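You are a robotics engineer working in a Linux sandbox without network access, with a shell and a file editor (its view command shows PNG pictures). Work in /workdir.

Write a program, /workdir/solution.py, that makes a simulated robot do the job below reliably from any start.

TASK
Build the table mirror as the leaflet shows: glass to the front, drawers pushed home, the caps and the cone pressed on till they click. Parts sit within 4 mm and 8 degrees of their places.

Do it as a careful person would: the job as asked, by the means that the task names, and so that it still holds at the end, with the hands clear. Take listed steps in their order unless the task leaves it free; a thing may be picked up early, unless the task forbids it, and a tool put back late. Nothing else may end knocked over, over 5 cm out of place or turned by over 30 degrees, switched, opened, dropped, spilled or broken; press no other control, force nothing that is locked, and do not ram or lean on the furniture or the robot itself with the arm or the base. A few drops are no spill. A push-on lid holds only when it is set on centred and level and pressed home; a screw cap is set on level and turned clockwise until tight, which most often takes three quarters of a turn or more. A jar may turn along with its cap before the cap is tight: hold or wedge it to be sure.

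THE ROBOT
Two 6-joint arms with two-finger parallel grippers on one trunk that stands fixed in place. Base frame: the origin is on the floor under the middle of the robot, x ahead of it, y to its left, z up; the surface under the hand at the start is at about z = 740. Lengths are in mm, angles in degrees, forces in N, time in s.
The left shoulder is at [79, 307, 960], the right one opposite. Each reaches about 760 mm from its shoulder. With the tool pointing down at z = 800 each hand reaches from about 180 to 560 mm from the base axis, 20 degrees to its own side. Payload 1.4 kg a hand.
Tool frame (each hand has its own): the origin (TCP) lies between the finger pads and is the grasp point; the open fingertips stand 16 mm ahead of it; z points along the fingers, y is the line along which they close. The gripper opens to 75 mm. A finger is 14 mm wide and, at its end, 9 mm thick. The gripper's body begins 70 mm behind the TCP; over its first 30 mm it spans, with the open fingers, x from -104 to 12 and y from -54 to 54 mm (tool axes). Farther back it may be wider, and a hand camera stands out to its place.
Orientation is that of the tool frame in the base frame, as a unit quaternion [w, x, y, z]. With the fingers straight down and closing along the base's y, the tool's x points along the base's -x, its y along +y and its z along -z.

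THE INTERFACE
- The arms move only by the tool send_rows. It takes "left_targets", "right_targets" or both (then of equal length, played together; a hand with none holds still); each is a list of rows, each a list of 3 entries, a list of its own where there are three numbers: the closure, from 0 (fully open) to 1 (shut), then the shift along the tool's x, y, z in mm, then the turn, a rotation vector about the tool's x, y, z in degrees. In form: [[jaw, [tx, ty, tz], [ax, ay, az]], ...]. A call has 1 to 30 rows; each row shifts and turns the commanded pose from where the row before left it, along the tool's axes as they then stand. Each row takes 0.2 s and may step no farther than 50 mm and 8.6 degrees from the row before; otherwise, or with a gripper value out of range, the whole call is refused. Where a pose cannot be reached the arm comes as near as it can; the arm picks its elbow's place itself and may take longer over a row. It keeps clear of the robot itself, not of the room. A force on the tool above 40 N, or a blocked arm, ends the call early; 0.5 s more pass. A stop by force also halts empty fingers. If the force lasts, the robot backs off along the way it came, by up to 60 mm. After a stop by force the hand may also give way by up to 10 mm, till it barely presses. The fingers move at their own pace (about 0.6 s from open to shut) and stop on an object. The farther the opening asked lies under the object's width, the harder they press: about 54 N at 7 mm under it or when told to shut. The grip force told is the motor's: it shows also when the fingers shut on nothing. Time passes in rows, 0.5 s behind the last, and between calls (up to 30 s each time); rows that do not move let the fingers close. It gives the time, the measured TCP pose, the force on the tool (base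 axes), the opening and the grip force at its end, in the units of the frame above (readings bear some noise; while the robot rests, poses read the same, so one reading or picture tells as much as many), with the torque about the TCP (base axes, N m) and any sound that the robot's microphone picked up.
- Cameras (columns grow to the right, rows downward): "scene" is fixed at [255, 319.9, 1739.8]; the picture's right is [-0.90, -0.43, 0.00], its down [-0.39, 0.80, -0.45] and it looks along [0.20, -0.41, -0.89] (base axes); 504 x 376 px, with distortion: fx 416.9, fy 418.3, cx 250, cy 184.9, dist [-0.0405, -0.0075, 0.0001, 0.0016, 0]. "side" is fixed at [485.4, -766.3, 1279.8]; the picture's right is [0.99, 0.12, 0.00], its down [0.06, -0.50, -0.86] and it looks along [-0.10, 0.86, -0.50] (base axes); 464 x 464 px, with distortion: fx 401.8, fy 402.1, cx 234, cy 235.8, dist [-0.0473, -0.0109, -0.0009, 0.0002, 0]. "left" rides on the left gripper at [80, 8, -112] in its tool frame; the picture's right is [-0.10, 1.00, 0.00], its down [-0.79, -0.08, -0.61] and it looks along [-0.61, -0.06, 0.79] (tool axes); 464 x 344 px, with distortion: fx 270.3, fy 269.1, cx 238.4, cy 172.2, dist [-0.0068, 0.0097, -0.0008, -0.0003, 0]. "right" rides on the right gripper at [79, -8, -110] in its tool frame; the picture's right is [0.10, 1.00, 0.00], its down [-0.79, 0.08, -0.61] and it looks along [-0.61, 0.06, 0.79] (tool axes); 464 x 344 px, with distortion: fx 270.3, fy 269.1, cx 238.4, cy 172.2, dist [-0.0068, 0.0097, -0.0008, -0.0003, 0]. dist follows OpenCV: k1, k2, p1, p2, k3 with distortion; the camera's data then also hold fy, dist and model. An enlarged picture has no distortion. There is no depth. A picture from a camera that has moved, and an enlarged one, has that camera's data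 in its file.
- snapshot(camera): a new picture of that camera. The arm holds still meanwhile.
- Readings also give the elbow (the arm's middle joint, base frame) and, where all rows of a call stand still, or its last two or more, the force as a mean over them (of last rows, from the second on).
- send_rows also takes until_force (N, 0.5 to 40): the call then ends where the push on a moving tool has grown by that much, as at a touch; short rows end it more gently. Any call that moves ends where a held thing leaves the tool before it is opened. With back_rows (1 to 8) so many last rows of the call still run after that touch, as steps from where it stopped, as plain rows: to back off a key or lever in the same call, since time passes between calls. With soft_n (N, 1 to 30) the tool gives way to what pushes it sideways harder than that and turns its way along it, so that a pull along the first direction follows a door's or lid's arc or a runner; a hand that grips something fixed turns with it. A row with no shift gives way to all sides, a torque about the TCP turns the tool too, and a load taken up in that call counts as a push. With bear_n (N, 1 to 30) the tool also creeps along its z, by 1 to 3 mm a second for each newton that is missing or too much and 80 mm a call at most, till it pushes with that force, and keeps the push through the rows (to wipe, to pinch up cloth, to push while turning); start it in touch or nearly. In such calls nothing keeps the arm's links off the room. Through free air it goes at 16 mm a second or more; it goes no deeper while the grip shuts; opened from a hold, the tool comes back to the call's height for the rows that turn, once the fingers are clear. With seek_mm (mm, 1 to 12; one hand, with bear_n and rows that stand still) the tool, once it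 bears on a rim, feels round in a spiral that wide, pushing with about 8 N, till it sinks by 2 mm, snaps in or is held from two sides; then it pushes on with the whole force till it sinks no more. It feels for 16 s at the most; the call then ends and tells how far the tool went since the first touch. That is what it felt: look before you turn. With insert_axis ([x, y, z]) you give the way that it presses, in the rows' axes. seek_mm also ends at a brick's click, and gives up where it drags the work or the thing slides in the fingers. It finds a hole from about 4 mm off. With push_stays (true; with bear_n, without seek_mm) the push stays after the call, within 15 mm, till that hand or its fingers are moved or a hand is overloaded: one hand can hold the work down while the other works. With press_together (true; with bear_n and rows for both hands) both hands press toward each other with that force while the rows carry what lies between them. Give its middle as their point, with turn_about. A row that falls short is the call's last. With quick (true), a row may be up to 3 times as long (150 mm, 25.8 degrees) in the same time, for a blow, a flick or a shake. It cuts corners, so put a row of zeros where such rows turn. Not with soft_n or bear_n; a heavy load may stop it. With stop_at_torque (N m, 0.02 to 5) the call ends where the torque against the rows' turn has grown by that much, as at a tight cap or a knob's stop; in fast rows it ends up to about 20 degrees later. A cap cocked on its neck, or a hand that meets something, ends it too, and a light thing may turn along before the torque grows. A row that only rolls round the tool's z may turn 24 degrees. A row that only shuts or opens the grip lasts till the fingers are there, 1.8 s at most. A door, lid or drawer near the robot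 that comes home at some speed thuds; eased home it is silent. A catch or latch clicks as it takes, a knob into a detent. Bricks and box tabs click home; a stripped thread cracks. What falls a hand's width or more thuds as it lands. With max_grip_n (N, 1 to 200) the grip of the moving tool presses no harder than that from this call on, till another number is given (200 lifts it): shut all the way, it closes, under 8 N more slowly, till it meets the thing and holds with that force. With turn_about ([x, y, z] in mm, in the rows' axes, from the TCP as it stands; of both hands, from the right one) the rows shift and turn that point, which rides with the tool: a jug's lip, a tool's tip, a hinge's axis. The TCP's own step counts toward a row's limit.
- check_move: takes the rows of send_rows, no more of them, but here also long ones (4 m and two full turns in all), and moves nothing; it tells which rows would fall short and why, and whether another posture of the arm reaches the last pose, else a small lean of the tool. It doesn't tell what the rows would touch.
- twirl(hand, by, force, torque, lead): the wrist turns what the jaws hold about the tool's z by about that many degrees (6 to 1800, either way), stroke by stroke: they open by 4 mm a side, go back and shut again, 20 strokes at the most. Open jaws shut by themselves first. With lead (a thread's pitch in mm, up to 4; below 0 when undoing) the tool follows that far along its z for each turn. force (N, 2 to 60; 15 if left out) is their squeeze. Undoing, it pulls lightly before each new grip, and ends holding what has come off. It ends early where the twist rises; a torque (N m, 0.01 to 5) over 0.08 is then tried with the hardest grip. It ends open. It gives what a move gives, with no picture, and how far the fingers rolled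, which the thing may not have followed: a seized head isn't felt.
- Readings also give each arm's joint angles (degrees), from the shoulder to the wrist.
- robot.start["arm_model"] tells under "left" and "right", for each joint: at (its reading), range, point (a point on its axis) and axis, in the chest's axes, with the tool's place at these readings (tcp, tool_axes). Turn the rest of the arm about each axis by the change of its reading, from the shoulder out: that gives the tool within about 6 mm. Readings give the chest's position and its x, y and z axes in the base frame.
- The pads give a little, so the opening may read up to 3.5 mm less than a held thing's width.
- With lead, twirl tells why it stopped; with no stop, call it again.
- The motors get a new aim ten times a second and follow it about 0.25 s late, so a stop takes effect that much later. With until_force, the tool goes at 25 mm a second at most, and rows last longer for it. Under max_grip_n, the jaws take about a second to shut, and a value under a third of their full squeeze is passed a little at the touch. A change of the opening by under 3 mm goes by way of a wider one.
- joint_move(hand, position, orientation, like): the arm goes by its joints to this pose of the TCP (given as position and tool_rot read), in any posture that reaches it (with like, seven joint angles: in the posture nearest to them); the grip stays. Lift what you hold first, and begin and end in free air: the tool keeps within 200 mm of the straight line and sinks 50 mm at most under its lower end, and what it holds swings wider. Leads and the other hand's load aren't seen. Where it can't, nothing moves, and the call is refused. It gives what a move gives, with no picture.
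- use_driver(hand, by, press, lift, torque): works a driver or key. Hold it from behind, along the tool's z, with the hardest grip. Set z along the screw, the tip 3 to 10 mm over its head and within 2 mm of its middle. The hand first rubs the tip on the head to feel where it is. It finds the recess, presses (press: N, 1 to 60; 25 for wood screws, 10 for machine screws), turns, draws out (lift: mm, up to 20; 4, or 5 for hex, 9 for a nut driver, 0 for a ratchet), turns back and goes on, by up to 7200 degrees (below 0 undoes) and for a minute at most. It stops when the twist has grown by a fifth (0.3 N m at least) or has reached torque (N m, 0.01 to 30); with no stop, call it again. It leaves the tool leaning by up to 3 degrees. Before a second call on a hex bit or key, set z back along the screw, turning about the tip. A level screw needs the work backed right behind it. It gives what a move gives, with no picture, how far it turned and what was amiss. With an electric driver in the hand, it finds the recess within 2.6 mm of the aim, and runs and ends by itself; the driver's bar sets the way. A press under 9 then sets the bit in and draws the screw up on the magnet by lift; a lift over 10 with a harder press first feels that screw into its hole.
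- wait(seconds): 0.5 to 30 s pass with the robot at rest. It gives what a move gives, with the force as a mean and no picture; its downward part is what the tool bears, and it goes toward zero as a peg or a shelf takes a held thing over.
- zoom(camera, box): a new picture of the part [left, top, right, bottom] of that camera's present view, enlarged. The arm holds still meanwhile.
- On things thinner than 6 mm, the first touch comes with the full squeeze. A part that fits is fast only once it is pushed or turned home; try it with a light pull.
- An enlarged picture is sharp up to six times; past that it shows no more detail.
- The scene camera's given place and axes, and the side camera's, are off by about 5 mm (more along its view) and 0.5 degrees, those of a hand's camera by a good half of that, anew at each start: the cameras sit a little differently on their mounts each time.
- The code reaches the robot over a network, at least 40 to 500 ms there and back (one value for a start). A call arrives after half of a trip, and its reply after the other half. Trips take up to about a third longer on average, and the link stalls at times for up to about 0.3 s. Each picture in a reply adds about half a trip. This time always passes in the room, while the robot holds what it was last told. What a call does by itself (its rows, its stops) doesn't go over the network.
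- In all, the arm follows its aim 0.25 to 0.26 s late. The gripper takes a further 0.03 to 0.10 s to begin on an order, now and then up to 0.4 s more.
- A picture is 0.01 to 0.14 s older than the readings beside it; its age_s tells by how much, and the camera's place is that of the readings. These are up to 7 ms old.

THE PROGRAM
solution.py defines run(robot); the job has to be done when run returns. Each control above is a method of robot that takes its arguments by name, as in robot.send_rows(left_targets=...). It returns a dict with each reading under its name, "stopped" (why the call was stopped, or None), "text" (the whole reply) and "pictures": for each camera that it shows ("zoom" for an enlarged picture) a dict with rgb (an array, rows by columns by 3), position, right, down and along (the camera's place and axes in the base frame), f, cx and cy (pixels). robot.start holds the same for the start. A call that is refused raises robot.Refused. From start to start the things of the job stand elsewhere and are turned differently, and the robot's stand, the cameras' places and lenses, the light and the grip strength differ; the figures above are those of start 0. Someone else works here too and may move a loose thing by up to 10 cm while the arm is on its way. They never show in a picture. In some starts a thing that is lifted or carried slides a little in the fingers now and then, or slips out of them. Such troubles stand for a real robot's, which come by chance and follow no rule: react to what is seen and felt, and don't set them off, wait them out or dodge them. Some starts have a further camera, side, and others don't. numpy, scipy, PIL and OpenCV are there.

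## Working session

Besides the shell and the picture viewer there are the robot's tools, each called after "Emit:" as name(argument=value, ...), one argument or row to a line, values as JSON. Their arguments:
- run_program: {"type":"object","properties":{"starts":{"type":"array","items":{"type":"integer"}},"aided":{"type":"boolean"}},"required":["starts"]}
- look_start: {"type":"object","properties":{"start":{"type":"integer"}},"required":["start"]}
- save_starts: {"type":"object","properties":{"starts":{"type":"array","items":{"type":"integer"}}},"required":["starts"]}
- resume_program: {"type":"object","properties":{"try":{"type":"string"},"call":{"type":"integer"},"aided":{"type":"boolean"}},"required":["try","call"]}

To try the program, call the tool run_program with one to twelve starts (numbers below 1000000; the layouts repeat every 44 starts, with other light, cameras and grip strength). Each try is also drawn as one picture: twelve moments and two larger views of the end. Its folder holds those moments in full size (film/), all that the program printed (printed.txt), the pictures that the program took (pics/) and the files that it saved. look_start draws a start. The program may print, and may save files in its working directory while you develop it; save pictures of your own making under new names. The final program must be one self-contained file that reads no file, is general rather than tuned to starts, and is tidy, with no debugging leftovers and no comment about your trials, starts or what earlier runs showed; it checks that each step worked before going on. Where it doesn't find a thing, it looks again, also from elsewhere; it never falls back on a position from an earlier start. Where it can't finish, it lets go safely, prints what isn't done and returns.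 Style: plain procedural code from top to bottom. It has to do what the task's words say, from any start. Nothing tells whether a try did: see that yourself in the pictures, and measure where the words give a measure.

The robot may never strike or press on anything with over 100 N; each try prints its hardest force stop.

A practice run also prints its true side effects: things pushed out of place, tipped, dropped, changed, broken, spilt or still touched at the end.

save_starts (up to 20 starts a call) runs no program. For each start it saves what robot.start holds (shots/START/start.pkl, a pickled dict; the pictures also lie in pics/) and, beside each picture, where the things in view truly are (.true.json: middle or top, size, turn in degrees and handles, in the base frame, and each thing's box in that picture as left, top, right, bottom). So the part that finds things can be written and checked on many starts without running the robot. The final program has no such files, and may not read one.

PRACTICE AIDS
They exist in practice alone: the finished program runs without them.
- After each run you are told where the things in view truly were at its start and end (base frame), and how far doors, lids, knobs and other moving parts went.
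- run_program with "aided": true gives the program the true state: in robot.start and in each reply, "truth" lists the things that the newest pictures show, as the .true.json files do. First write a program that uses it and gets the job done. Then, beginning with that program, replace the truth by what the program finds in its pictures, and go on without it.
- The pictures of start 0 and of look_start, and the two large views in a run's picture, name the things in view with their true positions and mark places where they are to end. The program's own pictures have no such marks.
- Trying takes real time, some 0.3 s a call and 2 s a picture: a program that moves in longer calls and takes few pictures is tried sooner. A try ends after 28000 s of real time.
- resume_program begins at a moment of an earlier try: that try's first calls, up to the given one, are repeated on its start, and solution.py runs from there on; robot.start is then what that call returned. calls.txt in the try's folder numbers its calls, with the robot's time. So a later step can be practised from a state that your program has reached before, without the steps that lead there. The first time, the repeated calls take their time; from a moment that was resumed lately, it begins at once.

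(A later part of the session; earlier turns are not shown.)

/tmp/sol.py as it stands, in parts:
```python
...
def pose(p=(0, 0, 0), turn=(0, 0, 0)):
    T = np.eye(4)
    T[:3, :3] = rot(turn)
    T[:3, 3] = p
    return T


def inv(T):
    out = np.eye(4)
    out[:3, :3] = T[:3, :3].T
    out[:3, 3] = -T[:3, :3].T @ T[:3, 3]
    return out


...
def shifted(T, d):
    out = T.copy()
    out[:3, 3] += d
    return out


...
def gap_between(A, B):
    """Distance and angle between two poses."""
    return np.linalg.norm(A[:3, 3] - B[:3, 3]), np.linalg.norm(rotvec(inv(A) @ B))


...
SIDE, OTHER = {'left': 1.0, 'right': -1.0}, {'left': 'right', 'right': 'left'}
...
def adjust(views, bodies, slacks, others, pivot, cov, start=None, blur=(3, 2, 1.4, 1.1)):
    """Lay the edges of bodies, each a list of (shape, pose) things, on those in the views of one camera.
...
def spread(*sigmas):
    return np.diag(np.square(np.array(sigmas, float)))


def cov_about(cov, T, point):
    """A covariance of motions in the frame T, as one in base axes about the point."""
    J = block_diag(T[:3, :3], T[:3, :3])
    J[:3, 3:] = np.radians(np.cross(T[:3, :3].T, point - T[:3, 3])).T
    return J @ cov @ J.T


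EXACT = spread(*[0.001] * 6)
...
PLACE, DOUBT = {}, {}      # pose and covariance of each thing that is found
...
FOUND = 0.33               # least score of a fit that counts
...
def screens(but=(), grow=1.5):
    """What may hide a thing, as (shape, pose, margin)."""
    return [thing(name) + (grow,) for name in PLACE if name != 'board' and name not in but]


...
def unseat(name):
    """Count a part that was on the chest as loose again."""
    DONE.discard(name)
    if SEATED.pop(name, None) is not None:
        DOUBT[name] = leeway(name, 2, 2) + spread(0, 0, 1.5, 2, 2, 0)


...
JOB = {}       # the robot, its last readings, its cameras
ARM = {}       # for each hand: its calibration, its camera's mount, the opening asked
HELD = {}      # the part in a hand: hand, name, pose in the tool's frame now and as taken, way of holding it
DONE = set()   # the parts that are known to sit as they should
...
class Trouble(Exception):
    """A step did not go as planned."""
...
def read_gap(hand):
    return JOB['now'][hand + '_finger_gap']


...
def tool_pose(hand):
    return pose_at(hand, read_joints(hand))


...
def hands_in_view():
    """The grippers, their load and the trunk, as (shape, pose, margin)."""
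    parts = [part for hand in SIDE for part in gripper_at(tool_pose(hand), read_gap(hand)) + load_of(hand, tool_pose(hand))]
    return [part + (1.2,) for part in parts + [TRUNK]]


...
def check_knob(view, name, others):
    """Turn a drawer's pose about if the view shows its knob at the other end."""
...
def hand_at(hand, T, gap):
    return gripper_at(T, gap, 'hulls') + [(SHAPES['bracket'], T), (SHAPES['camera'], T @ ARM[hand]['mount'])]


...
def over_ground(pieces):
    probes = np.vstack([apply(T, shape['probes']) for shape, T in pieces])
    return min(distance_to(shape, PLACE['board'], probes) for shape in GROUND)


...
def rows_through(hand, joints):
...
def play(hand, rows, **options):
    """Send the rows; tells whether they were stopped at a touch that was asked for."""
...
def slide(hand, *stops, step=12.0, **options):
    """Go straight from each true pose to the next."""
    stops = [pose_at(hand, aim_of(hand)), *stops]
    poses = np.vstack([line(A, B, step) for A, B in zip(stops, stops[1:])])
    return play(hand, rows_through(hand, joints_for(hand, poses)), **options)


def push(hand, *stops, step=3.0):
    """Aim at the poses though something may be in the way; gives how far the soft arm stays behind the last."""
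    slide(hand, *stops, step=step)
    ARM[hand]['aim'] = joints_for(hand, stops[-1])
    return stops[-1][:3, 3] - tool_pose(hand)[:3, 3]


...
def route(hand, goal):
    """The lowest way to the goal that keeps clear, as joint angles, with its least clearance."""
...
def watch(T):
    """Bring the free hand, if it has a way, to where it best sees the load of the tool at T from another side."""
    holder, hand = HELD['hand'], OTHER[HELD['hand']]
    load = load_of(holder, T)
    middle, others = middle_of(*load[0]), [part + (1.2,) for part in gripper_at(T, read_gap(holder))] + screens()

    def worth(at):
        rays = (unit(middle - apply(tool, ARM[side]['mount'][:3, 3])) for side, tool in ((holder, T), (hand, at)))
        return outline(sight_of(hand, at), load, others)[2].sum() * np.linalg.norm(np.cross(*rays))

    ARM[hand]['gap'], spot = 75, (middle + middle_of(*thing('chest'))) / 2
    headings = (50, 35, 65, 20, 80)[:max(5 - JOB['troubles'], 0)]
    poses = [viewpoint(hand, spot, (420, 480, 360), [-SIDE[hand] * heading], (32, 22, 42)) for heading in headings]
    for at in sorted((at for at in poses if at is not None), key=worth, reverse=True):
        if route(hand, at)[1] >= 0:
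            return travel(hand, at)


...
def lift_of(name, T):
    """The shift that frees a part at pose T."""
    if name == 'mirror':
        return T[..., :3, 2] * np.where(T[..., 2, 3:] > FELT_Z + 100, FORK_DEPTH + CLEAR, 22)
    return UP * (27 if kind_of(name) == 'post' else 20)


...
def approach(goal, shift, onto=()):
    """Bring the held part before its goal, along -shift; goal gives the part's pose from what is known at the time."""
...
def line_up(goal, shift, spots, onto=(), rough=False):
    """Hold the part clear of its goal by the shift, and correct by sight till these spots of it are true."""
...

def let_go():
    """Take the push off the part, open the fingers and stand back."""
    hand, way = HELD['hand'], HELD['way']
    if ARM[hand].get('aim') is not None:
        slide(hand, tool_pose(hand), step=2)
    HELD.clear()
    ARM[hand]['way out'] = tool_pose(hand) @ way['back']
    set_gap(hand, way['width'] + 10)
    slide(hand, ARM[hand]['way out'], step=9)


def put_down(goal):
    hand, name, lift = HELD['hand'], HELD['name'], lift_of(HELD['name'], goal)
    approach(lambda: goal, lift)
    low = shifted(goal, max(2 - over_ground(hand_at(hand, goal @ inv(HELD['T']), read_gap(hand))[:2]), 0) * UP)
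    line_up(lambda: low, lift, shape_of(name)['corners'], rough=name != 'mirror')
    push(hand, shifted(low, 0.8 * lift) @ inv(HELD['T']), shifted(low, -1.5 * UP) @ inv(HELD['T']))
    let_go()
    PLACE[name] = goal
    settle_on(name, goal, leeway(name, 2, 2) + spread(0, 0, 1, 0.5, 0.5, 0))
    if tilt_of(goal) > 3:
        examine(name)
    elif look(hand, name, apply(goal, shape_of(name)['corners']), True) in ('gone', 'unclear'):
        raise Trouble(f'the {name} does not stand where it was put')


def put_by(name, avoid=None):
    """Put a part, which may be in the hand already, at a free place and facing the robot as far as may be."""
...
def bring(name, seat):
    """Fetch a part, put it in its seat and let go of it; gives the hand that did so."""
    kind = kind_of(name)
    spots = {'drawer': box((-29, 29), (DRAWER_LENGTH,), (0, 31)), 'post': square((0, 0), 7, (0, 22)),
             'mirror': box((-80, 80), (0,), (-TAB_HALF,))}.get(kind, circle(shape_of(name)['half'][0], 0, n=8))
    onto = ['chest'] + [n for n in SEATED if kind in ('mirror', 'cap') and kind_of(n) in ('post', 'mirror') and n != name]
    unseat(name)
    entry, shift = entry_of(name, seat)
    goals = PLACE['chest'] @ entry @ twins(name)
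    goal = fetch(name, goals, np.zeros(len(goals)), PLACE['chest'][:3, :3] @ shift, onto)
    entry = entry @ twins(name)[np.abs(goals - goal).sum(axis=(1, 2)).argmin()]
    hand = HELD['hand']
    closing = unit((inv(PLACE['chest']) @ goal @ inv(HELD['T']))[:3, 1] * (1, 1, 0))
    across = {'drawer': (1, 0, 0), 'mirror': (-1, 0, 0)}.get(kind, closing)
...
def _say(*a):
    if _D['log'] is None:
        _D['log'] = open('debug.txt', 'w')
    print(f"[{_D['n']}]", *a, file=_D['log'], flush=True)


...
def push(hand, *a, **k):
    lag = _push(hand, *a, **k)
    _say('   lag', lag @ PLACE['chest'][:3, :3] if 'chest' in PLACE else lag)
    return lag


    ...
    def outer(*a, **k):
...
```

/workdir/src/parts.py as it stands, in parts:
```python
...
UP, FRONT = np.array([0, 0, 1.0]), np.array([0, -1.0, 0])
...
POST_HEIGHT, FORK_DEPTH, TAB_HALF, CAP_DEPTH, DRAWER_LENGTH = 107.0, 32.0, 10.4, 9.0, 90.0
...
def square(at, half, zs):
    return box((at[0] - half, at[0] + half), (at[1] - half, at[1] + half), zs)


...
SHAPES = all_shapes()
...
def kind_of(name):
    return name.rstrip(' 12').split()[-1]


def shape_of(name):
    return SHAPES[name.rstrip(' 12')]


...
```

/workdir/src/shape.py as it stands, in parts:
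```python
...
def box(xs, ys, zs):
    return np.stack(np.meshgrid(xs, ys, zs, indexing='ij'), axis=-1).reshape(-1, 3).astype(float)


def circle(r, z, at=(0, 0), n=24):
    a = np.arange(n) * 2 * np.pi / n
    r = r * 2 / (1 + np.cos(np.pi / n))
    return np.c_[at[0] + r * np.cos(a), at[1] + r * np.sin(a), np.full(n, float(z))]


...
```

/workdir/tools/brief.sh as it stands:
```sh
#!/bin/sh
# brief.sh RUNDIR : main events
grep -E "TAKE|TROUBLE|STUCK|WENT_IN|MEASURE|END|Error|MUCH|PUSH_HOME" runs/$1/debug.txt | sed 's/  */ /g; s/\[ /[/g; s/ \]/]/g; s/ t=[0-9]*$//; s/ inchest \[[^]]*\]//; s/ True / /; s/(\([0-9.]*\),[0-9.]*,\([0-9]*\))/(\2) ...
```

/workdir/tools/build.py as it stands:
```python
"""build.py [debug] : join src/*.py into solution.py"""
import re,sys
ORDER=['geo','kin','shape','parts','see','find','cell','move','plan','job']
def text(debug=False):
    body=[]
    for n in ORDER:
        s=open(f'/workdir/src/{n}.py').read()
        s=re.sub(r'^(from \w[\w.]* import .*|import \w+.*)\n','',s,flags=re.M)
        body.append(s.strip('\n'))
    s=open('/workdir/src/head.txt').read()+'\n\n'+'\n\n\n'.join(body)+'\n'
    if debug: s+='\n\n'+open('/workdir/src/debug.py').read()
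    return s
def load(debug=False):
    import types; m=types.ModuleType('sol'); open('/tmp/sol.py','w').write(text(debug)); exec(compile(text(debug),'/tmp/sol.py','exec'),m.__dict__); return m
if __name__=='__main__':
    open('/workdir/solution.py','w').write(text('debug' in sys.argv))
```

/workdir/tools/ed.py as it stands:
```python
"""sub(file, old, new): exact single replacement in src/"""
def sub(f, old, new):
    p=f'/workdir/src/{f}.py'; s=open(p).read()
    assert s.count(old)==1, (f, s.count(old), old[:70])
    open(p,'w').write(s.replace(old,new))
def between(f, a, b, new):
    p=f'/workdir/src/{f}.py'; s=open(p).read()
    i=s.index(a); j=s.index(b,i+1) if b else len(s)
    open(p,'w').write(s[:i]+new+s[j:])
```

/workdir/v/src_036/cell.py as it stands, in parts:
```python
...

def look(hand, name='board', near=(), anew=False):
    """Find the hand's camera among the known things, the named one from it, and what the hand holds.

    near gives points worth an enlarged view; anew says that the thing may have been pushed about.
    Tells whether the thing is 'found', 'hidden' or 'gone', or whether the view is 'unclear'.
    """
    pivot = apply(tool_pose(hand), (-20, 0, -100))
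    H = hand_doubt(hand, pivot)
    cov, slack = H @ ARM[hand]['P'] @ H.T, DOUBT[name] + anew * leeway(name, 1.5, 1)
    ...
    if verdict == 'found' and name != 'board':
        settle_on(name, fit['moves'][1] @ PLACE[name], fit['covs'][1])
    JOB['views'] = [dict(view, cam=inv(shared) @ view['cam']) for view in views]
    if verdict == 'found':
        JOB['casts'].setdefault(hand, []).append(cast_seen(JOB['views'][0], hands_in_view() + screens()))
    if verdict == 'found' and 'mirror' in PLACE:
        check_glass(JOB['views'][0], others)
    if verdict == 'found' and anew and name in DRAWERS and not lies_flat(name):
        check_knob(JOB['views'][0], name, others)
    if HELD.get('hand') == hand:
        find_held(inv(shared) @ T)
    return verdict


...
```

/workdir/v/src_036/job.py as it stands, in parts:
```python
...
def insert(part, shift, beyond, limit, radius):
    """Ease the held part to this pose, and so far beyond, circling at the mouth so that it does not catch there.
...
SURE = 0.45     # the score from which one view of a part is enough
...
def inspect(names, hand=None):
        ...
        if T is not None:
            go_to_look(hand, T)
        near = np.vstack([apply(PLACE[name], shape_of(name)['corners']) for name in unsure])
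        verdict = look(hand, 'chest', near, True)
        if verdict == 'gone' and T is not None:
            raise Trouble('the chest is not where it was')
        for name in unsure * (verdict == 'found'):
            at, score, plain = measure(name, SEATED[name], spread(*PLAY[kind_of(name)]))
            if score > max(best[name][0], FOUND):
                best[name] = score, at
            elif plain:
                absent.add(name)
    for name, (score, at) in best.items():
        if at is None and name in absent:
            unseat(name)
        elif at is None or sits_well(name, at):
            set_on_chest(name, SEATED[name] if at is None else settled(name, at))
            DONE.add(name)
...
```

```bash
cd /workdir; for f in runs/02[1-7]*/debug.txt runs/03[3-7]*/debug.txt; do awk -v f=$f '/TAKE mirror/{m=1} /TAKE [^m]/{m=0} m&&/PUT_DOWN/{print f}' $f; done; python3 - <<'E'
import sys; sys.path.insert(0,'tools')
from ed import *
sub('cell','''def look(hand, name='board', near=(), anew=False):''','''def check_fork(name, T):
    """Turn the pose T of a post if the last look's views show its fork at the other end, or its slot the other way."""
    poses = [T @ end @ pose(turn=(0, 0, yaw)) for end in (np.eye(4), pose((0, 0, POST_HEIGHT), (0, 180, 0))) for yaw in (0, 90)]
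    others, cov = hands_in_view() + screens([name], -0.3), cov_about(spread(0.3, 0.3, 1, 0.2, 0.2, 1), T, T[:3, 3])
    fits = [adjust(JOB['views'], [[(SHAPES['fork'], at)]], [cov], others, T[:3, 3], EXACT, blur=(2, 1.1)) for at in poses]
    merits = [fit['amount'][0] * (fit['share'][0] - 0.4) for fit in fits]
    if max(merits) > max(1, merits[0] + 3):
        PLACE[name] = poses[np.argmax(merits)]
        unseat(name)
        raise Trouble(f'the {name} has its fork the other way')


def look(hand, name='board', near=(), anew=False):''')
sub('cell',"""        check_knob(JOB['views'][0], name, others)
""","""        check_knob(JOB['views'][0], name, others)
    if verdict == 'found' and anew and kind_of(name) == 'post':
        check_fork(name, PLACE[name])
""")
sub('job',"""            if score > max(best[name][0], FOUND):
""","""            if score > SURE and kind_of(name) == 'post' and name not in DONE:
                check_fork(name, PLACE['chest'] @ at)
            if score > max(best[name][0], FOUND):
""")
E
grep -n "def examine" -A16 src/job.py
```

```text
runs/027_start19/debug.txt
runs/037_start95/debug.txt
82:def examine(name):
83-    """Look closely, from two sides, at how a part lies."""
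84-    spot, views = middle_of(*thing(name)), []
85-    for hand, T in views_round(spot, (30, -30, 70, -70, 0, 110, -110), 4):
86-        if len(views) < 2 and not out_of_sight(hand, T, spot, [name]):
87-            go_to_look(hand, T)
88-            if look(hand, near=spot + (shape_of(name)['radius'] + 12) * box((-0.8, 0.8), (-0.8, 0.8), (-0.5, 0.5))) == 'found':
89-                views.append(JOB['views'][-1])
90-    UNSURE.discard(name)
91-    if views:
92-        seek(views, name, [(spot, UP)], True)
93-    if name not in PLACE:
94-        PHANTOMS.append(spot)
95-        raise Trouble(f'the {name} is not where it seemed to be')
96-
97-
98-# ---------------------------------------------------------------- taking and putting down
```

```bash
cd /workdir; python3 - <<'E'
import sys; sys.path.insert(0,'tools')
from ed import *
between('job',"def put_down(goal):","    let_go()\n    PLACE[name] = goal",'''def stand_mirror(seat, lift):
    """Ease the held mirror back into this seat of the stand; gives its pose there."""
    for aside in np.outer((0, 0, 1.5, -1.5), FRONT):
        line_up(lambda: PLACE['stand'] @ shifted(seat, aside), lift, LEADING['mirror'])
        if insert(PLACE['stand'] @ shifted(seat, aside), lift, 1.5, 5, 1.5) < 7:
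            return PLACE['stand'] @ seat
        slide(HELD['hand'], ARM[HELD['hand']]['way out'], step=4)
    raise Trouble('the mirror does not go back into the stand')


def put_down(goal):
    hand, name, lift = HELD['hand'], HELD['name'], lift_of(HELD['name'], goal)
    approach(lambda: goal, lift)
    if name == 'mirror':
        goal = stand_mirror(inv(PLACE['stand']) @ goal, lift)
    else:
        low = shifted(goal, max(2 - over_ground(hand_at(hand, goal @ inv(HELD['T']), read_gap(hand))[:2]), 0) * UP)
        line_up(lambda: low, lift, shape_of(name)['corners'], rough=True)
        push(hand, shifted(low, 0.8 * lift) @ inv(HELD['T']), shifted(low, -1.5 * UP) @ inv(HELD['T']))
''')
sub('job',"""    spots = {'drawer': box((-29, 29), (DRAWER_LENGTH,), (0, 31)), 'post': square((0, 0), 7, (0, 22)),
             'mirror': box((-80, 80), (0,), (-TAB_HALF,))}.get(kind, circle(shape_of(name)['half'][0], 0, n=8))
""","""    spots = LEADING.get(kind, circle(shape_of(name)['half'][0], 0, n=8))
""")
sub('job',"""# ---------------------------------------------------------------- taking and putting down
""","""# ---------------------------------------------------------------- taking and putting down

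# the corners with which a part enters its seat
LEADING = {'drawer': box((-29, 29), (DRAWER_LENGTH,), (0, 31)), 'post': square((0, 0), 7, (0, 22)),
           'mirror': box((-80, 80), (0,), (-TAB_HALF,))}

""")
sub('job',"""    hand = HELD['hand']
    unwatched = bool(onto) and look(OTHER[hand], 'chest', anew=True) != 'found'
    if look(hand, 'chest' if onto else 'board', near, unwatched) != 'found' and unwatched:""","""    hand, place = HELD['hand'], 'chest' if onto else 'stand' if HELD['name'] == 'mirror' else 'board'
    unwatched = bool(onto) and look(OTHER[hand], 'chest', anew=True) != 'found'
    if look(hand, place, near, unwatched) != 'found' and unwatched:""")
E
python3 tools/build.py debug; cat v/hook_032.py; sh tools/brief.sh 037_start89 "MEASURE\|WENT_IN" | head -30
```

```text
MOST_TROUBLES = 5
import os as _o
_start = int(_o.getcwd().split('start')[-1])
_drop = {88: {'post': [0.5]}, 89: {'post': [0.85, 0.4]}, 90: {'mirror': [0.5]}, 92: {'cone': [0.6], 'dish': [0.7], 'cap': [0.5]},
         94: {'post': [0.3], 'mirror': [0.9]}}.get(_start, {})
_travel0 = travel
def travel(hand, goal):
    kind = kind_of(HELD['name']) if HELD.get('hand') == hand else None
    if _drop.get(kind) and gap_between(tool_pose(hand), goal)[0] > 90:
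        joints, room = route(hand, goal)
        rows = rows_through(hand, joints)
        rows = rows[:max(1, int(len(rows) * _drop[kind].pop(0)))]
        ARM[hand]['way out'] = None
        _say('DROPPING', kind)
        play(hand, rows + [[0.3, [0, 0, 0], [0, 0, 0]]] * 3 + [[1.0, [0, 0, 0], [0, 0, 0]]] * 5)
    _travel0(hand, goal)
[32] TAKE dish left pitch 22 w 44.2 cost 2.4
[53] dish moved MUCH [-1.6 -0.6 2.4 -0.1 -0.1 -0.] r[0.1 -0.2 109.8]
[53] TAKE chest left pitch 12 w 22.4 cost 6.6
[72] TAKE pink left pitch 24 w 58 cost 0.4
[74] TROUBLE the pink is not seen where it was
[91] TAKE pink left pitch 24 w 58 cost 0.8
[122] PUSH_HOME pink
[135] TAKE green left pitch 18 w 58 cost 5.9
[171] PUSH_HOME green
[185] TAKE purple left pitch 15 w 58 cost 1.1
[207] TAKE purple left pitch 18 w 58 cost 2.5
[238] PUSH_HOME purple
[261] TROUBLE not well seated: purple
[269] PUSH_HOME purple
[279] TAKE cone left pitch 12 w 23.8 cost 0.3
[308] TAKE dish left pitch 12 w 44.2 cost 0.0
[342] TAKE post 1 left pitch 24 w 13.8 cost 0.0
[346] post 1 moved MUCH [-0.6 1. 0.1 0.8 3.1 -0.1] r[0. -0.6 -0.5]
[384] TAKE post 2 left pitch 24 w 13.8 cost 0.0
[388] post 2 moved MUCH [3. 0.1 0.3 0.5 -0. -1.2] r[0.3 1.5 -0.5]
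[419] TAKE mirror right pitch 45 w 9.8 cost 1.0
[423] mirror moved MUCH [-0.6 4.8 1.1 -0.4 1.3 -0.3] r[0.4 -0.8 -0.6]
[436] held mirror slid MUCH [4.6 0. -4.7 0. -0.9 -0.] r[0.1 0.5 -0.6]
[463] TAKE cap 2 left pitch 22 w 26.6 cost 0.4
[493] TAKE cap 1 left pitch 22 w 26.6 cost 0.4
[533] END t=1257 cpu=109
```

```bash
cd /workdir; cat > hook.py <<'E'
import os as _o
_start = int(_o.getcwd().split('start')[-1])
_drop = {132: {'post': [0.5, 0.3]}, 133: {'post': [0.85], 'back': [1]}, 134: {'dish': [0.5, 0.8], 'cap': [0.6]},
         135: {'post': [0.15], 'back': [1]}, 136: {'cone': [0.5], 'cap': [0.8, 0.3]}, 137: {'drawer': [0.5, 0.8], 'dish': [0.9]},
         138: {'post': [0.6], 'cone': [0.85], 'back': [1]}, 139: {'post': [0.7, 0.5], 'dish': [0.4]}}.get(_start, {})
_travel0 = travel
def travel(hand, goal):
    kind = kind_of(HELD['name']) if HELD.get('hand') == hand else None
    if _drop.get(kind) and gap_between(tool_pose(hand), goal)[0] > 90:
        joints, room = route(hand, goal)
        rows = rows_through(hand, joints)
        rows = rows[:max(1, int(len(rows) * _drop[kind].pop(0)))]
        ARM[hand]['way out'] = None
        _say('DROPPING', kind)
        play(hand, rows[:-1] + [[0.3] + rows[-1][1:]] + [[0.3, [0, 0, 0], [0, 0, 0]]] * 2 + [[1.0, [0, 0, 0], [0, 0, 0]]] * 5)
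    _travel0(hand, goal)
_approach0 = approach
def approach(goal, shift, onto=()):
    _approach0(goal, shift, onto)
    if HELD['name'] == 'mirror' and onto and _drop.get('back'):
        _drop['back'].pop()
        put_by('mirror')
        raise Trouble('test: mirror put back')
E
```

```text
(no output)
```

Emit:
run_program(
  starts=[132,133,134,135,136,137,138,139],
  aided=true,
)

```text
start 132: the program ran to its end; ended at 1061 s after 595 calls; force stops 0; side effects: none; picture: runs/038_start132/film.png
truly, at the start (base frame, mm): cream drawer chest middle [517.0, -57.0, 785.0], turned -89.0 degrees; green mini drawer middle [396.0, 186.0, 765.0], turned -89.0 degrees; pink mini drawer middle [543.0, 189.0, 765.0], turned -89.0 degrees; purple mini drawer middle [397.0, 96.0, 765.0], turned -89.0 degrees; gold mirror post middle [485.0, -232.0, 805.0], turned -89.0 degrees; gold mirror post middle [486.0, -312.0, 805.0], turned -89.0 degrees; round pink mirror middle [576.0, -271.0, 812.0], turned -89.0 degrees; blue earring dish middle [373.0, -65.0, 756.0], turned 11.0 degrees; white post cap middle [369.0, -204.0, 759.0], turned -6.0 degrees; white post cap middle [386.0, -269.0, 759.0], turned -89.0 degrees; yellow ring cone middle [387.0, -329.0, 773.0], turned -89.0 degrees; wooden parts stand middle [531.0, -272.0, 781.0], turned -89.0 degrees; green felt board middle [472.0, -68.0, 744.0], turned -89.0 degrees; folded lilac t-shirt middle [519.0, -584.0, 769.0], turned -89.0 degrees; folded lilac t-shirt middle [536.0, -579.0, 749.0], turned -91.0 degrees
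truly, at the end (base frame, mm): cream drawer chest middle [476.0, -71.0, 785.0], turned -88.0 degrees; green mini drawer middle [467.0, -7.0, 777.0], turned -88.0 degrees; pink mini drawer middle [468.0, -71.0, 777.0], turned -90.0 degrees; purple mini drawer middle [469.0, -135.0, 777.0], turned -88.0 degrees; gold mirror post middle [504.0, -144.0, 853.0], turned 91.0 degrees; gold mirror post middle [500.0, 3.0, 853.0], turned -88.0 degrees; round pink mirror middle [502.0, -71.0, 885.0], turned -88.0 degrees; blue earring dish middle [455.0, -32.0, 808.0], turned 10.0 degrees; white post cap middle [504.0, -144.0, 910.0], turned 56.0 degrees; white post cap middle [500.0, 3.0, 910.0], turned -28.0 degrees; yellow ring cone middle [455.0, -122.0, 825.0], turned -178.0 degrees
Trouble: the post 1 has left the fingers
Trouble: the post 2 has left the fingers
Trouble: the post 2 cannot be put by
The mirror is built.

start 133: the program ran to its end; ended at 1061 s after 666 calls; force stops 0; side effects: none; picture: runs/038_start133/film.png
truly, at the start (base frame, mm): cream drawer chest middle [373.0, 108.0, 785.0], turned 170.0 degrees; green mini drawer middle [341.0, 339.0, 765.0], turned -95.0 degrees; pink mini drawer middle [487.0, 326.0, 765.0], turned -95.0 degrees; purple mini drawer middle [332.0, 249.0, 765.0], turned -95.0 degrees; gold mirror post middle [384.0, -87.0, 805.0], turned -95.0 degrees; gold mirror post middle [377.0, -166.0, 805.0], turned -95.0 degrees; round pink mirror middle [470.0, -135.0, 812.0], turned -95.0 degrees; blue earring dish middle [382.0, 3.0, 756.0], turned -84.0 degrees; white post cap middle [274.0, -45.0, 759.0], turned -37.0 degrees; white post cap middle [281.0, -113.0, 759.0], turned -95.0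 degrees; yellow ring cone middle [265.0, -155.0, 773.0], turned 9.0 degrees; wooden parts stand middle [425.0, -131.0, 781.0], turned -95.0 degrees; green felt board middle [389.0, 78.0, 744.0], turned -95.0 degrees; folded lilac t-shirt middle [419.0, -434.0, 769.0], turned -89.0 degrees; folded lilac t-shirt middle [436.0, -429.0, 749.0], turned -91.0 degrees
truly, at the end (base frame, mm): cream drawer chest middle [476.0, 90.0, 785.0], turned -95.0 degrees; green mini drawer middle [475.0, 153.0, 777.0], turned -95.0 degrees; pink mini drawer middle [468.0, 89.0, 777.0], turned -95.0 degrees; purple mini drawer middle [464.0, 25.0, 777.0], turned -95.0 degrees; gold mirror post middle [589.0, 99.0, 747.0], turned 158.0 degrees; gold mirror post middle [509.0, 161.0, 853.0], turned -95.0 degrees; round pink mirror middle [470.0, -135.0, 812.0], turned -95.0 degrees; blue earring dish middle [461.0, 131.0, 808.0], turned 4.0 degrees; white post cap middle [274.0, -45.0, 759.0], turned -37.0 degrees; white post cap middle [281.0, -113.0, 759.0], turned -95.0 degrees; yellow ring cone middle [449.0, 42.0, 825.0], turned 95.0 degrees; folded lilac t-shirt middle [419.0, -434.0, 769.0], turned -89.0 degrees; folded lilac t-shirt middle [436.0, -429.0, 749.0], turned -91.0 degrees; wooden parts stand middle [425.0, -131.0, 781.0], turned -95.0 degrees; white washing basket middle [475.0, 540.0, 785.0], turned 180.0 degrees; green felt board middle [389.0, 78.0, 744.0], turned -95.0 degrees
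Trouble: the purple drawer has left the fingers
Trouble: the left hand came too near the trunk or the other arm
Trouble: the post 2 has left the fingers
Trouble: the post 2 is not where it seemed to be
Trouble: the post 2 is not where it seemed to be
Trouble: the post 2 is not where it seemed to be
Trouble: the post 2 is not where it seemed to be
Trouble: the post 2 is not where it seemed to be
Trouble: the post 2 is not where it seemed to be
Trouble: the post 2 is not where it seemed to be
Trouble: the post 2 cannot be put by
Trouble: the post 2 cannot be put by
Trouble: the post 2 cannot be put by
Trouble: the post 2 cannot be put by
Trouble: the post 2 cannot be put by
Trouble: the post 2 cannot be put by
Trouble: the post 2 cannot be put by
Trouble: the post 2 cannot be put by
Trouble: the post 2 cannot be put by
Trouble: the post 2 cannot be put by
Not done: mirror, post 2, cap 1, cap 2

start 134: the program ran to its end; ended at 901 s after 491 calls; force stops 0; side effects: none; picture: runs/038_start134/film.png
truly, at the start (base frame, mm): cream drawer chest middle [433.0, 43.0, 785.0], turned 171.0 degrees; green mini drawer middle [422.0, 274.0, 765.0], turned -93.0 degrees; pink mini drawer middle [569.0, 265.0, 765.0], turned -93.0 degrees; purple mini drawer middle [417.0, 184.0, 765.0], turned -93.0 degrees; gold mirror post middle [480.0, -150.0, 805.0], turned -93.0 degrees; gold mirror post middle [476.0, -230.0, 805.0], turned -93.0 degrees; round pink mirror middle [568.0, -196.0, 812.0], turned -93.0 degrees; blue earring dish middle [701.0, 305.0, 748.0], turned -9.0 degrees; white post cap middle [363.0, -130.0, 759.0], turned 160.0 degrees; white post cap middle [378.0, -180.0, 759.0], turned -93.0 degrees; yellow ring cone middle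 [375.0, -240.0, 773.0], turned -93.0 degrees; folded lilac t-shirt middle [519.0, -484.0, 769.0], turned -89.0 degrees; folded lilac t-shirt middle [536.0, -479.0, 749.0], turned -91.0 degrees; white washing basket middle [575.0, 490.0, 785.0], turned -180.0 degrees; lilac t-shirt middle [597.0, 498.0, 788.0]
truly, at the end (base frame, mm): cream drawer chest middle [403.0, 111.0, 785.0], turned -93.0 degrees; green mini drawer middle [400.0, 174.0, 777.0], turned -93.0 degrees; pink mini drawer middle [395.0, 111.0, 777.0], turned -94.0 degrees; purple mini drawer middle [393.0, 48.0, 777.0], turned -94.0 degrees; gold mirror post middle [480.0, -151.0, 805.0], turned -93.0 degrees; gold mirror post middle [476.0, -230.0, 805.0], turned -93.0 degrees; round pink mirror middle [568.0, -196.0, 812.0], turned -93.0 degrees; blue earring dish middle [751.0, 316.0, 748.0], turned -8.0 degrees; white post cap middle [363.0, -130.0, 759.0], turned 160.0 degrees; white post cap middle [378.0, -180.0, 759.0], turned -93.0 degrees; yellow ring cone middle [378.0, 62.0, 825.0], turned -158.0 degrees; folded lilac t-shirt middle [519.0, -484.0, 769.0], turned -89.0 degrees
Trouble: the dish is not seen where it was
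Trouble: the dish cannot be put by
Trouble: the dish cannot be put by
Trouble: the dish cannot be put by
Trouble: the dish cannot be put by
Trouble: the dish cannot be put by
Trouble: the dish cannot be put by
Trouble: the dish cannot be put by
Trouble: the dish cannot be put by
Trouble: the dish cannot be put by
Not done: mirror, post 1, post 2, dish, cap 1, cap 2

start 135: the program ran to its end; ended at 1075 s after 636 calls; force stops 0; side effects: none; picture: runs/038_start135/film.png
truly, at the start (base frame, mm): cream drawer chest middle [519.0, 85.0, 782.0], turned -93.0 degrees; green mini drawer middle [317.0, 245.0, 765.0], turned -92.0 degrees; pink mini drawer middle [464.0, 239.0, 765.0], turned -92.0 degrees; purple mini drawer middle [313.0, 155.0, 765.0], turned -92.0 degrees; gold mirror post middle [381.0, -178.0, 805.0], turned -92.0 degrees; gold mirror post middle [378.0, -258.0, 805.0], turned -92.0 degrees; round pink mirror middle [469.0, -222.0, 812.0], turned -92.0 degrees; blue earring dish middle [284.0, -75.0, 756.0], turned 135.0 degrees; white post cap middle [294.0, -143.0, 759.0], turned -66.0 degrees; white post cap middle [280.0, -209.0, 759.0], turned -92.0 degrees; yellow ring cone middle [274.0, -259.0, 773.0], turned -103.0 degrees; green felt board middle [378.0, -13.0, 744.0], turned -92.0 degrees; wooden parts stand middle [424.0, -220.0, 781.0], turned -92.0 degrees
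truly, at the end (base frame, mm): cream drawer chest middle [417.0, 0.0, 785.0], turned -142.0 degrees; green mini drawer middle [463.0, 47.0, 777.0], turned -142.0 degrees; pink mini drawer middle [413.0, 6.0, 777.0], turned -142.0 degrees; purple mini drawer middle [362.0, -33.0, 777.0], turned -141.0 degrees; gold mirror post middle [491.0, 25.0, 853.0], turned -142.0 degrees; gold mirror post middle [374.0, -65.0, 853.0], turned -142.0 degrees; round pink mirror middle [433.0, -20.0, 885.0], turned -142.0 degrees; blue earring dish middle [436.0, 41.0, 808.0], turned -172.0 degrees; white post cap middle [375.0, -65.0, 910.0], turned -129.0 degrees; white post cap middle [491.0, 25.0, 910.0], turned -10.0 degrees; yellow ring cone middle [364.0, -13.0, 825.0], turned 130.0 degrees; folded lilac t-shirt middle [419.0, -534.0, 769.0], turned -89.0 degrees; wooden parts stand middle [425.0, -220.0, 781.0], turned -92.0 degrees; folded lilac t-shirt middle [436.0, -529.0, 749.0], turned -91.0 degrees; white washing basket middle [475.0, 440.0, 785.0], turned 180.0 degrees; lilac t-shirt middle [498.0, 448.0, 788.0]
Trouble: the post 2 has left the fingers
Trouble: test: mirror put back
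Trouble: the cap 2 is not seen where it was
The mirror is built.

start 136: the program ran to its end; ended at 864 s after 491 calls; force stops 0; side effects: none; picture: runs/038_start136/film.png
truly, at the start (base frame, mm): cream drawer chest middle [440.0, 40.0, 785.0], turned -146.0 degrees; green mini drawer middle [351.0, 297.0, 765.0], turned -90.0 degrees; pink mini drawer middle [498.0, 298.0, 765.0], turned -90.0 degrees; purple mini drawer middle [352.0, 207.0, 765.0], turned -90.0 degrees; gold mirror post middle [436.0, -122.0, 805.0], turned -90.0 degrees; gold mirror post middle [437.0, -202.0, 805.0], turned -90.0 degrees; round pink mirror middle [527.0, -161.0, 812.0], turned -90.0 degrees; blue earring dish middle [584.0, 226.0, 753.0], turned -10.0 degrees; white post cap middle [336.0, -98.0, 759.0], turned -90.0 degrees; white post cap middle [336.0, -139.0, 759.0], turned -172.0 degrees; yellow ring cone middle [355.0, -218.0, 773.0], turned -93.0 degrees; folded lilac t-shirt middle [469.0, -484.0, 769.0], turned -89.0 degrees; green felt board middle [425.0, 43.0, 744.0], turned -90.0 degrees; folded lilac t-shirt middle [486.0, -479.0, 749.0], turned -91.0 degrees; wooden parts stand middle [482.0, -162.0, 781.0], turned -90.0 degrees
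truly, at the end (base frame, mm): cream drawer chest middle [440.0, 40.0, 785.0], turned -146.0 degrees; green mini drawer middle [489.0, 82.0, 777.0], turned -145.0 degrees; pink mini drawer middle [436.0, 46.0, 777.0], turned -145.0 degrees; purple mini drawer middle [383.0, 11.0, 777.0], turned -146.0 degrees; gold mirror post middle [516.0, 60.0, 853.0], turned 34.0 degrees; gold mirror post middle [394.0, -23.0, 853.0], turned -146.0 degrees; round pink mirror middle [455.0, 18.0, 885.0], turned -146.0 degrees; blue earring dish middle [463.0, 77.0, 808.0], turned -82.0 degrees; white post cap middle [339.0, -39.0, 760.0], turned 44.0 degrees; white post cap middle [336.0, -139.0, 759.0], turned -172.0 degrees; yellow ring cone middle [387.0, 30.0, 825.0], turned 63.0 degrees; folded lilac t-shirt middle [469.0, -484.0, 769.0], turned -89.0 degrees; folded lilac t-shirt middle [486.0, -479.0, 749.0], turned -91.0 degrees
truly, parts that move: pink gift box right side turns from 90 (shut) to 0 (open) degrees: -0 at the start, -0 to -0 on the way, -0 at the end; pink gift box right back ear turns from 90 (shut) to 0 (open) degrees: 0 at the start, 0 to 0 on the way, 0 at the end; pink gift box right lid wing turns from 90 (shut) to 0 (open) degrees: 0 at the start, 0 to 0 on the way, 0 at the end
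Trouble: the cone has left the fingers
Trouble: the cap 2 has left the fingers
Trouble: the cap 2 is not seen where it was
Trouble: the cap 2 has left the fingers
Trouble: the cap 2 cannot be put by
Trouble: the cap 2 cannot be put by
Trouble: the cap 2 cannot be put by
Trouble: the cap 2 cannot be put by
Trouble: the cap 2 cannot be put by
Trouble: the cap 2 cannot be put by
Trouble: the cap 2 cannot be put by
Not done: cap 1, cap 2

start 137: the program ran to its end; ended at 1120 s after 580 calls; force stops 0; side effects: none; picture: runs/038_start137/film.png
truly, at the start (base frame, mm): cream drawer chest middle [430.0, 37.0, 785.0], turned -91.0 degrees; green mini drawer middle [318.0, 284.0, 765.0], turned -91.0 degrees; pink mini drawer middle [465.0, 281.0, 765.0], turned -91.0 degrees; purple mini drawer middle [316.0, 194.0, 765.0], turned -91.0 degrees; gold mirror post middle [392.0, -138.0, 805.0], turned -91.0 degrees; gold mirror post middle [390.0, -218.0, 805.0], turned -91.0 degrees; round pink mirror middle [481.0, -179.0, 812.0], turned -91.0 degrees; blue earring dish middle [311.0, 86.0, 756.0], turned 53.0 degrees; white post cap middle [292.0, -111.0, 759.0], turned -91.0 degrees; white post cap middle [291.0, -171.0, 759.0], turned -91.0 degrees; yellow ring cone middle [273.0, -230.0, 773.0], turned 17.0 degrees; wooden parts stand middle [436.0, -179.0, 781.0], turned -91.0 degrees; green felt board middle [385.0, 28.0, 744.0], turned -91.0 degrees; table mirror leaflet middle [665.0, -53.0, 873.0], turned -92.0 degrees; folded lilac t-shirt middle [419.0, -484.0, 769.0], turned -89.0 degrees; folded lilac t-shirt middle [436.0, -479.0, 749.0], turned -91.0 degrees
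truly, at the end (base frame, mm): cream drawer chest middle [467.0, 43.0, 785.0], turned -91.0 degrees; green mini drawer middle [462.0, 106.0, 777.0], turned -91.0 degrees; pink mini drawer middle [459.0, 43.0, 777.0], turned -92.0 degrees; purple mini drawer middle [459.0, -21.0, 777.0], turned -92.0 degrees; gold mirror post middle [495.0, 117.0, 853.0], turned -91.0 degrees; gold mirror post middle [492.0, -31.0, 853.0], turned -91.0 degrees; round pink mirror middle [493.0, 43.0, 885.0], turned -91.0 degrees; blue earring dish middle [449.0, 83.0, 808.0], turned -116.0 degrees; white post cap middle [492.0, -31.0, 910.0], turned -77.0 degrees; white post cap middle [495.0, 116.0, 910.0], turned -32.0 degrees; yellow ring cone middle [445.0, -7.0, 825.0], turned -43.0 degrees; folded lilac t-shirt middle [419.0, -484.0, 769.0], turned -89.0 degrees; folded lilac t-shirt middle [436.0, -479.0, 749.0], turned -91.0 degrees; white washing basket middle [475.0, 490.0, 785.0], turned -180.0 degrees; lilac t-shirt middle [497.0, 498.0, 788.0]; wooden parts stand middle [436.0, -179.0, 781.0], turned -91.0 degrees
Trouble: the dish has left the fingers
The mirror is built.

start 138: the program ran to its end; ended at 968 s after 588 calls; force stops 0; side effects: none; picture: runs/038_start138/film.png
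truly, at the start (base frame, mm): cream drawer chest middle [453.0, 69.0, 785.0], turned -31.0 degrees; green mini drawer middle [381.0, 299.0, 765.0], turned -94.0 degrees; pink mini drawer middle [549.0, 290.0, 765.0], turned -9.0 degrees; purple mini drawer middle [374.0, 209.0, 765.0], turned -94.0 degrees; gold mirror post middle [433.0, -126.0, 805.0], turned -94.0 degrees; gold mirror post middle [428.0, -206.0, 805.0], turned -94.0 degrees; round pink mirror middle [520.0, -172.0, 812.0], turned -94.0 degrees; blue earring dish middle [278.0, 15.0, 755.0], turned 154.0 degrees; white post cap middle [335.0, -94.0, 759.0], turned -94.0 degrees; white post cap middle [331.0, -154.0, 759.0], turned -94.0 degrees; yellow ring cone middle [327.0, -214.0, 773.0], turned -94.0 degrees; green felt board middle [435.0, 39.0, 744.0], turned -94.0 degrees; folded lilac t-shirt middle [469.0, -484.0, 769.0], turned -89.0 degrees; folded lilac t-shirt middle [486.0, -479.0, 749.0], turned -91.0 degrees; wooden parts stand middle [476.0, -169.0, 781.0], turned -94.0 degrees
truly, at the end (base frame, mm): cream drawer chest middle [497.0, 27.0, 785.0], turned -94.0 degrees; green mini drawer middle [493.0, 92.0, 777.0], turned -93.0 degrees; pink mini drawer middle [490.0, 26.0, 777.0], turned -94.0 degrees; purple mini drawer middle [484.0, -36.0, 777.0], turned -94.0 degrees; gold mirror post middle [528.0, 98.0, 853.0], turned -94.0 degrees; gold mirror post middle [518.0, -49.0, 853.0], turned -94.0 degrees; round pink mirror middle [523.0, 25.0, 885.0], turned -94.0 degrees; blue earring dish middle [480.0, 68.0, 808.0], turned -149.0 degrees; white post cap middle [518.0, -49.0, 910.0], turned -68.0 degrees; white post cap middle [528.0, 98.0, 910.0], turned -53.0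 degrees; yellow ring cone middle [471.0, -22.0, 825.0], turned -167.0 degrees; folded lilac t-shirt middle [469.0, -484.0, 769.0], turned -89.0 degrees; folded lilac t-shirt middle [486.0, -479.0, 749.0], turned -91.0 degrees; wooden parts stand middle [476.0, -169.0, 781.0], turned -94.0 degrees
Trouble: the left hand came too near the trunk or the other arm
Trouble: the cone has left the fingers
Trouble: the post 1 has left the fingers
Trouble: test: mirror put back
The mirror is built.

start 139: the program ran to its end; ended at 922 s after 621 calls; force stops 0; side effects: none; picture: runs/038_start139/film.png
truly, at the start (base frame, mm): cream drawer chest middle [546.0, 47.0, 785.0], turned -98.0 degrees; green mini drawer middle [342.0, 296.0, 765.0], turned -90.0 degrees; pink mini drawer middle [489.0, 297.0, 765.0], turned -90.0 degrees; purple mini drawer middle [343.0, 206.0, 765.0], turned -90.0 degrees; gold mirror post middle [428.0, -123.0, 805.0], turned -90.0 degrees; gold mirror post middle [429.0, -203.0, 805.0], turned -90.0 degrees; round pink mirror middle [518.0, -162.0, 812.0], turned -90.0 degrees; blue earring dish middle [442.0, 199.0, 756.0], turned -138.0 degrees; white post cap middle [328.0, -99.0, 759.0], turned -90.0 degrees; white post cap middle [322.0, -168.0, 759.0], turned 88.0 degrees; yellow ring cone middle [329.0, -219.0, 773.0], turned -90.0 degrees; green felt board middle [417.0, 42.0, 744.0], turned -90.0 degrees; wooden parts stand middle [473.0, -163.0, 781.0], turned -90.0 degrees; folded lilac t-shirt middle [469.0, -484.0, 769.0], turned -89.0 degrees; folded lilac t-shirt middle [486.0, -479.0, 749.0], turned -91.0 degrees
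truly, at the end (base frame, mm): cream drawer chest middle [334.0, 39.0, 785.0], turned -89.0 degrees; green mini drawer middle [326.0, 103.0, 777.0], turned -89.0 degrees; pink mini drawer middle [327.0, 39.0, 777.0], turned -90.0 degrees; purple mini drawer middle [327.0, -25.0, 777.0], turned -89.0 degrees; gold mirror post middle [454.0, 31.0, 767.0], turned -144.0 degrees; gold mirror post middle [502.0, -7.0, 755.0], turned 57.0 degrees; round pink mirror middle [518.0, -162.0, 812.0], turned -90.0 degrees; blue earring dish middle [315.0, 78.0, 808.0], turned 3.0 degrees; white post cap middle [328.0, -99.0, 759.0], turned -90.0 degrees; white post cap middle [323.0, -168.0, 759.0], turned 88.0 degrees; yellow ring cone middle [312.0, -12.0, 825.0], turned -179.0 degrees; folded lilac t-shirt middle [469.0, -484.0, 769.0], turned -89.0 degrees; folded lilac t-shirt middle [486.0, -479.0, 749.0], turned -91.0 degrees
Trouble: the dish has left the fingers
Trouble: the post 2 has left the fingers
Trouble: the post 2 is not where it seemed to be
Trouble: the post 2 is not where it seemed to be
Trouble: the post 2 is not where it seemed to be
Trouble: the post 1 has left the fingers
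Trouble: the post 1 cannot be put by
Trouble: the hand met something on its way to the post 1
Trouble: the post 1 cannot be put by
Trouble: the post 1 cannot be put by
Trouble: the post 1 cannot be put by
Not done: mirror, post 1, post 2, cap 1, cap 2
```

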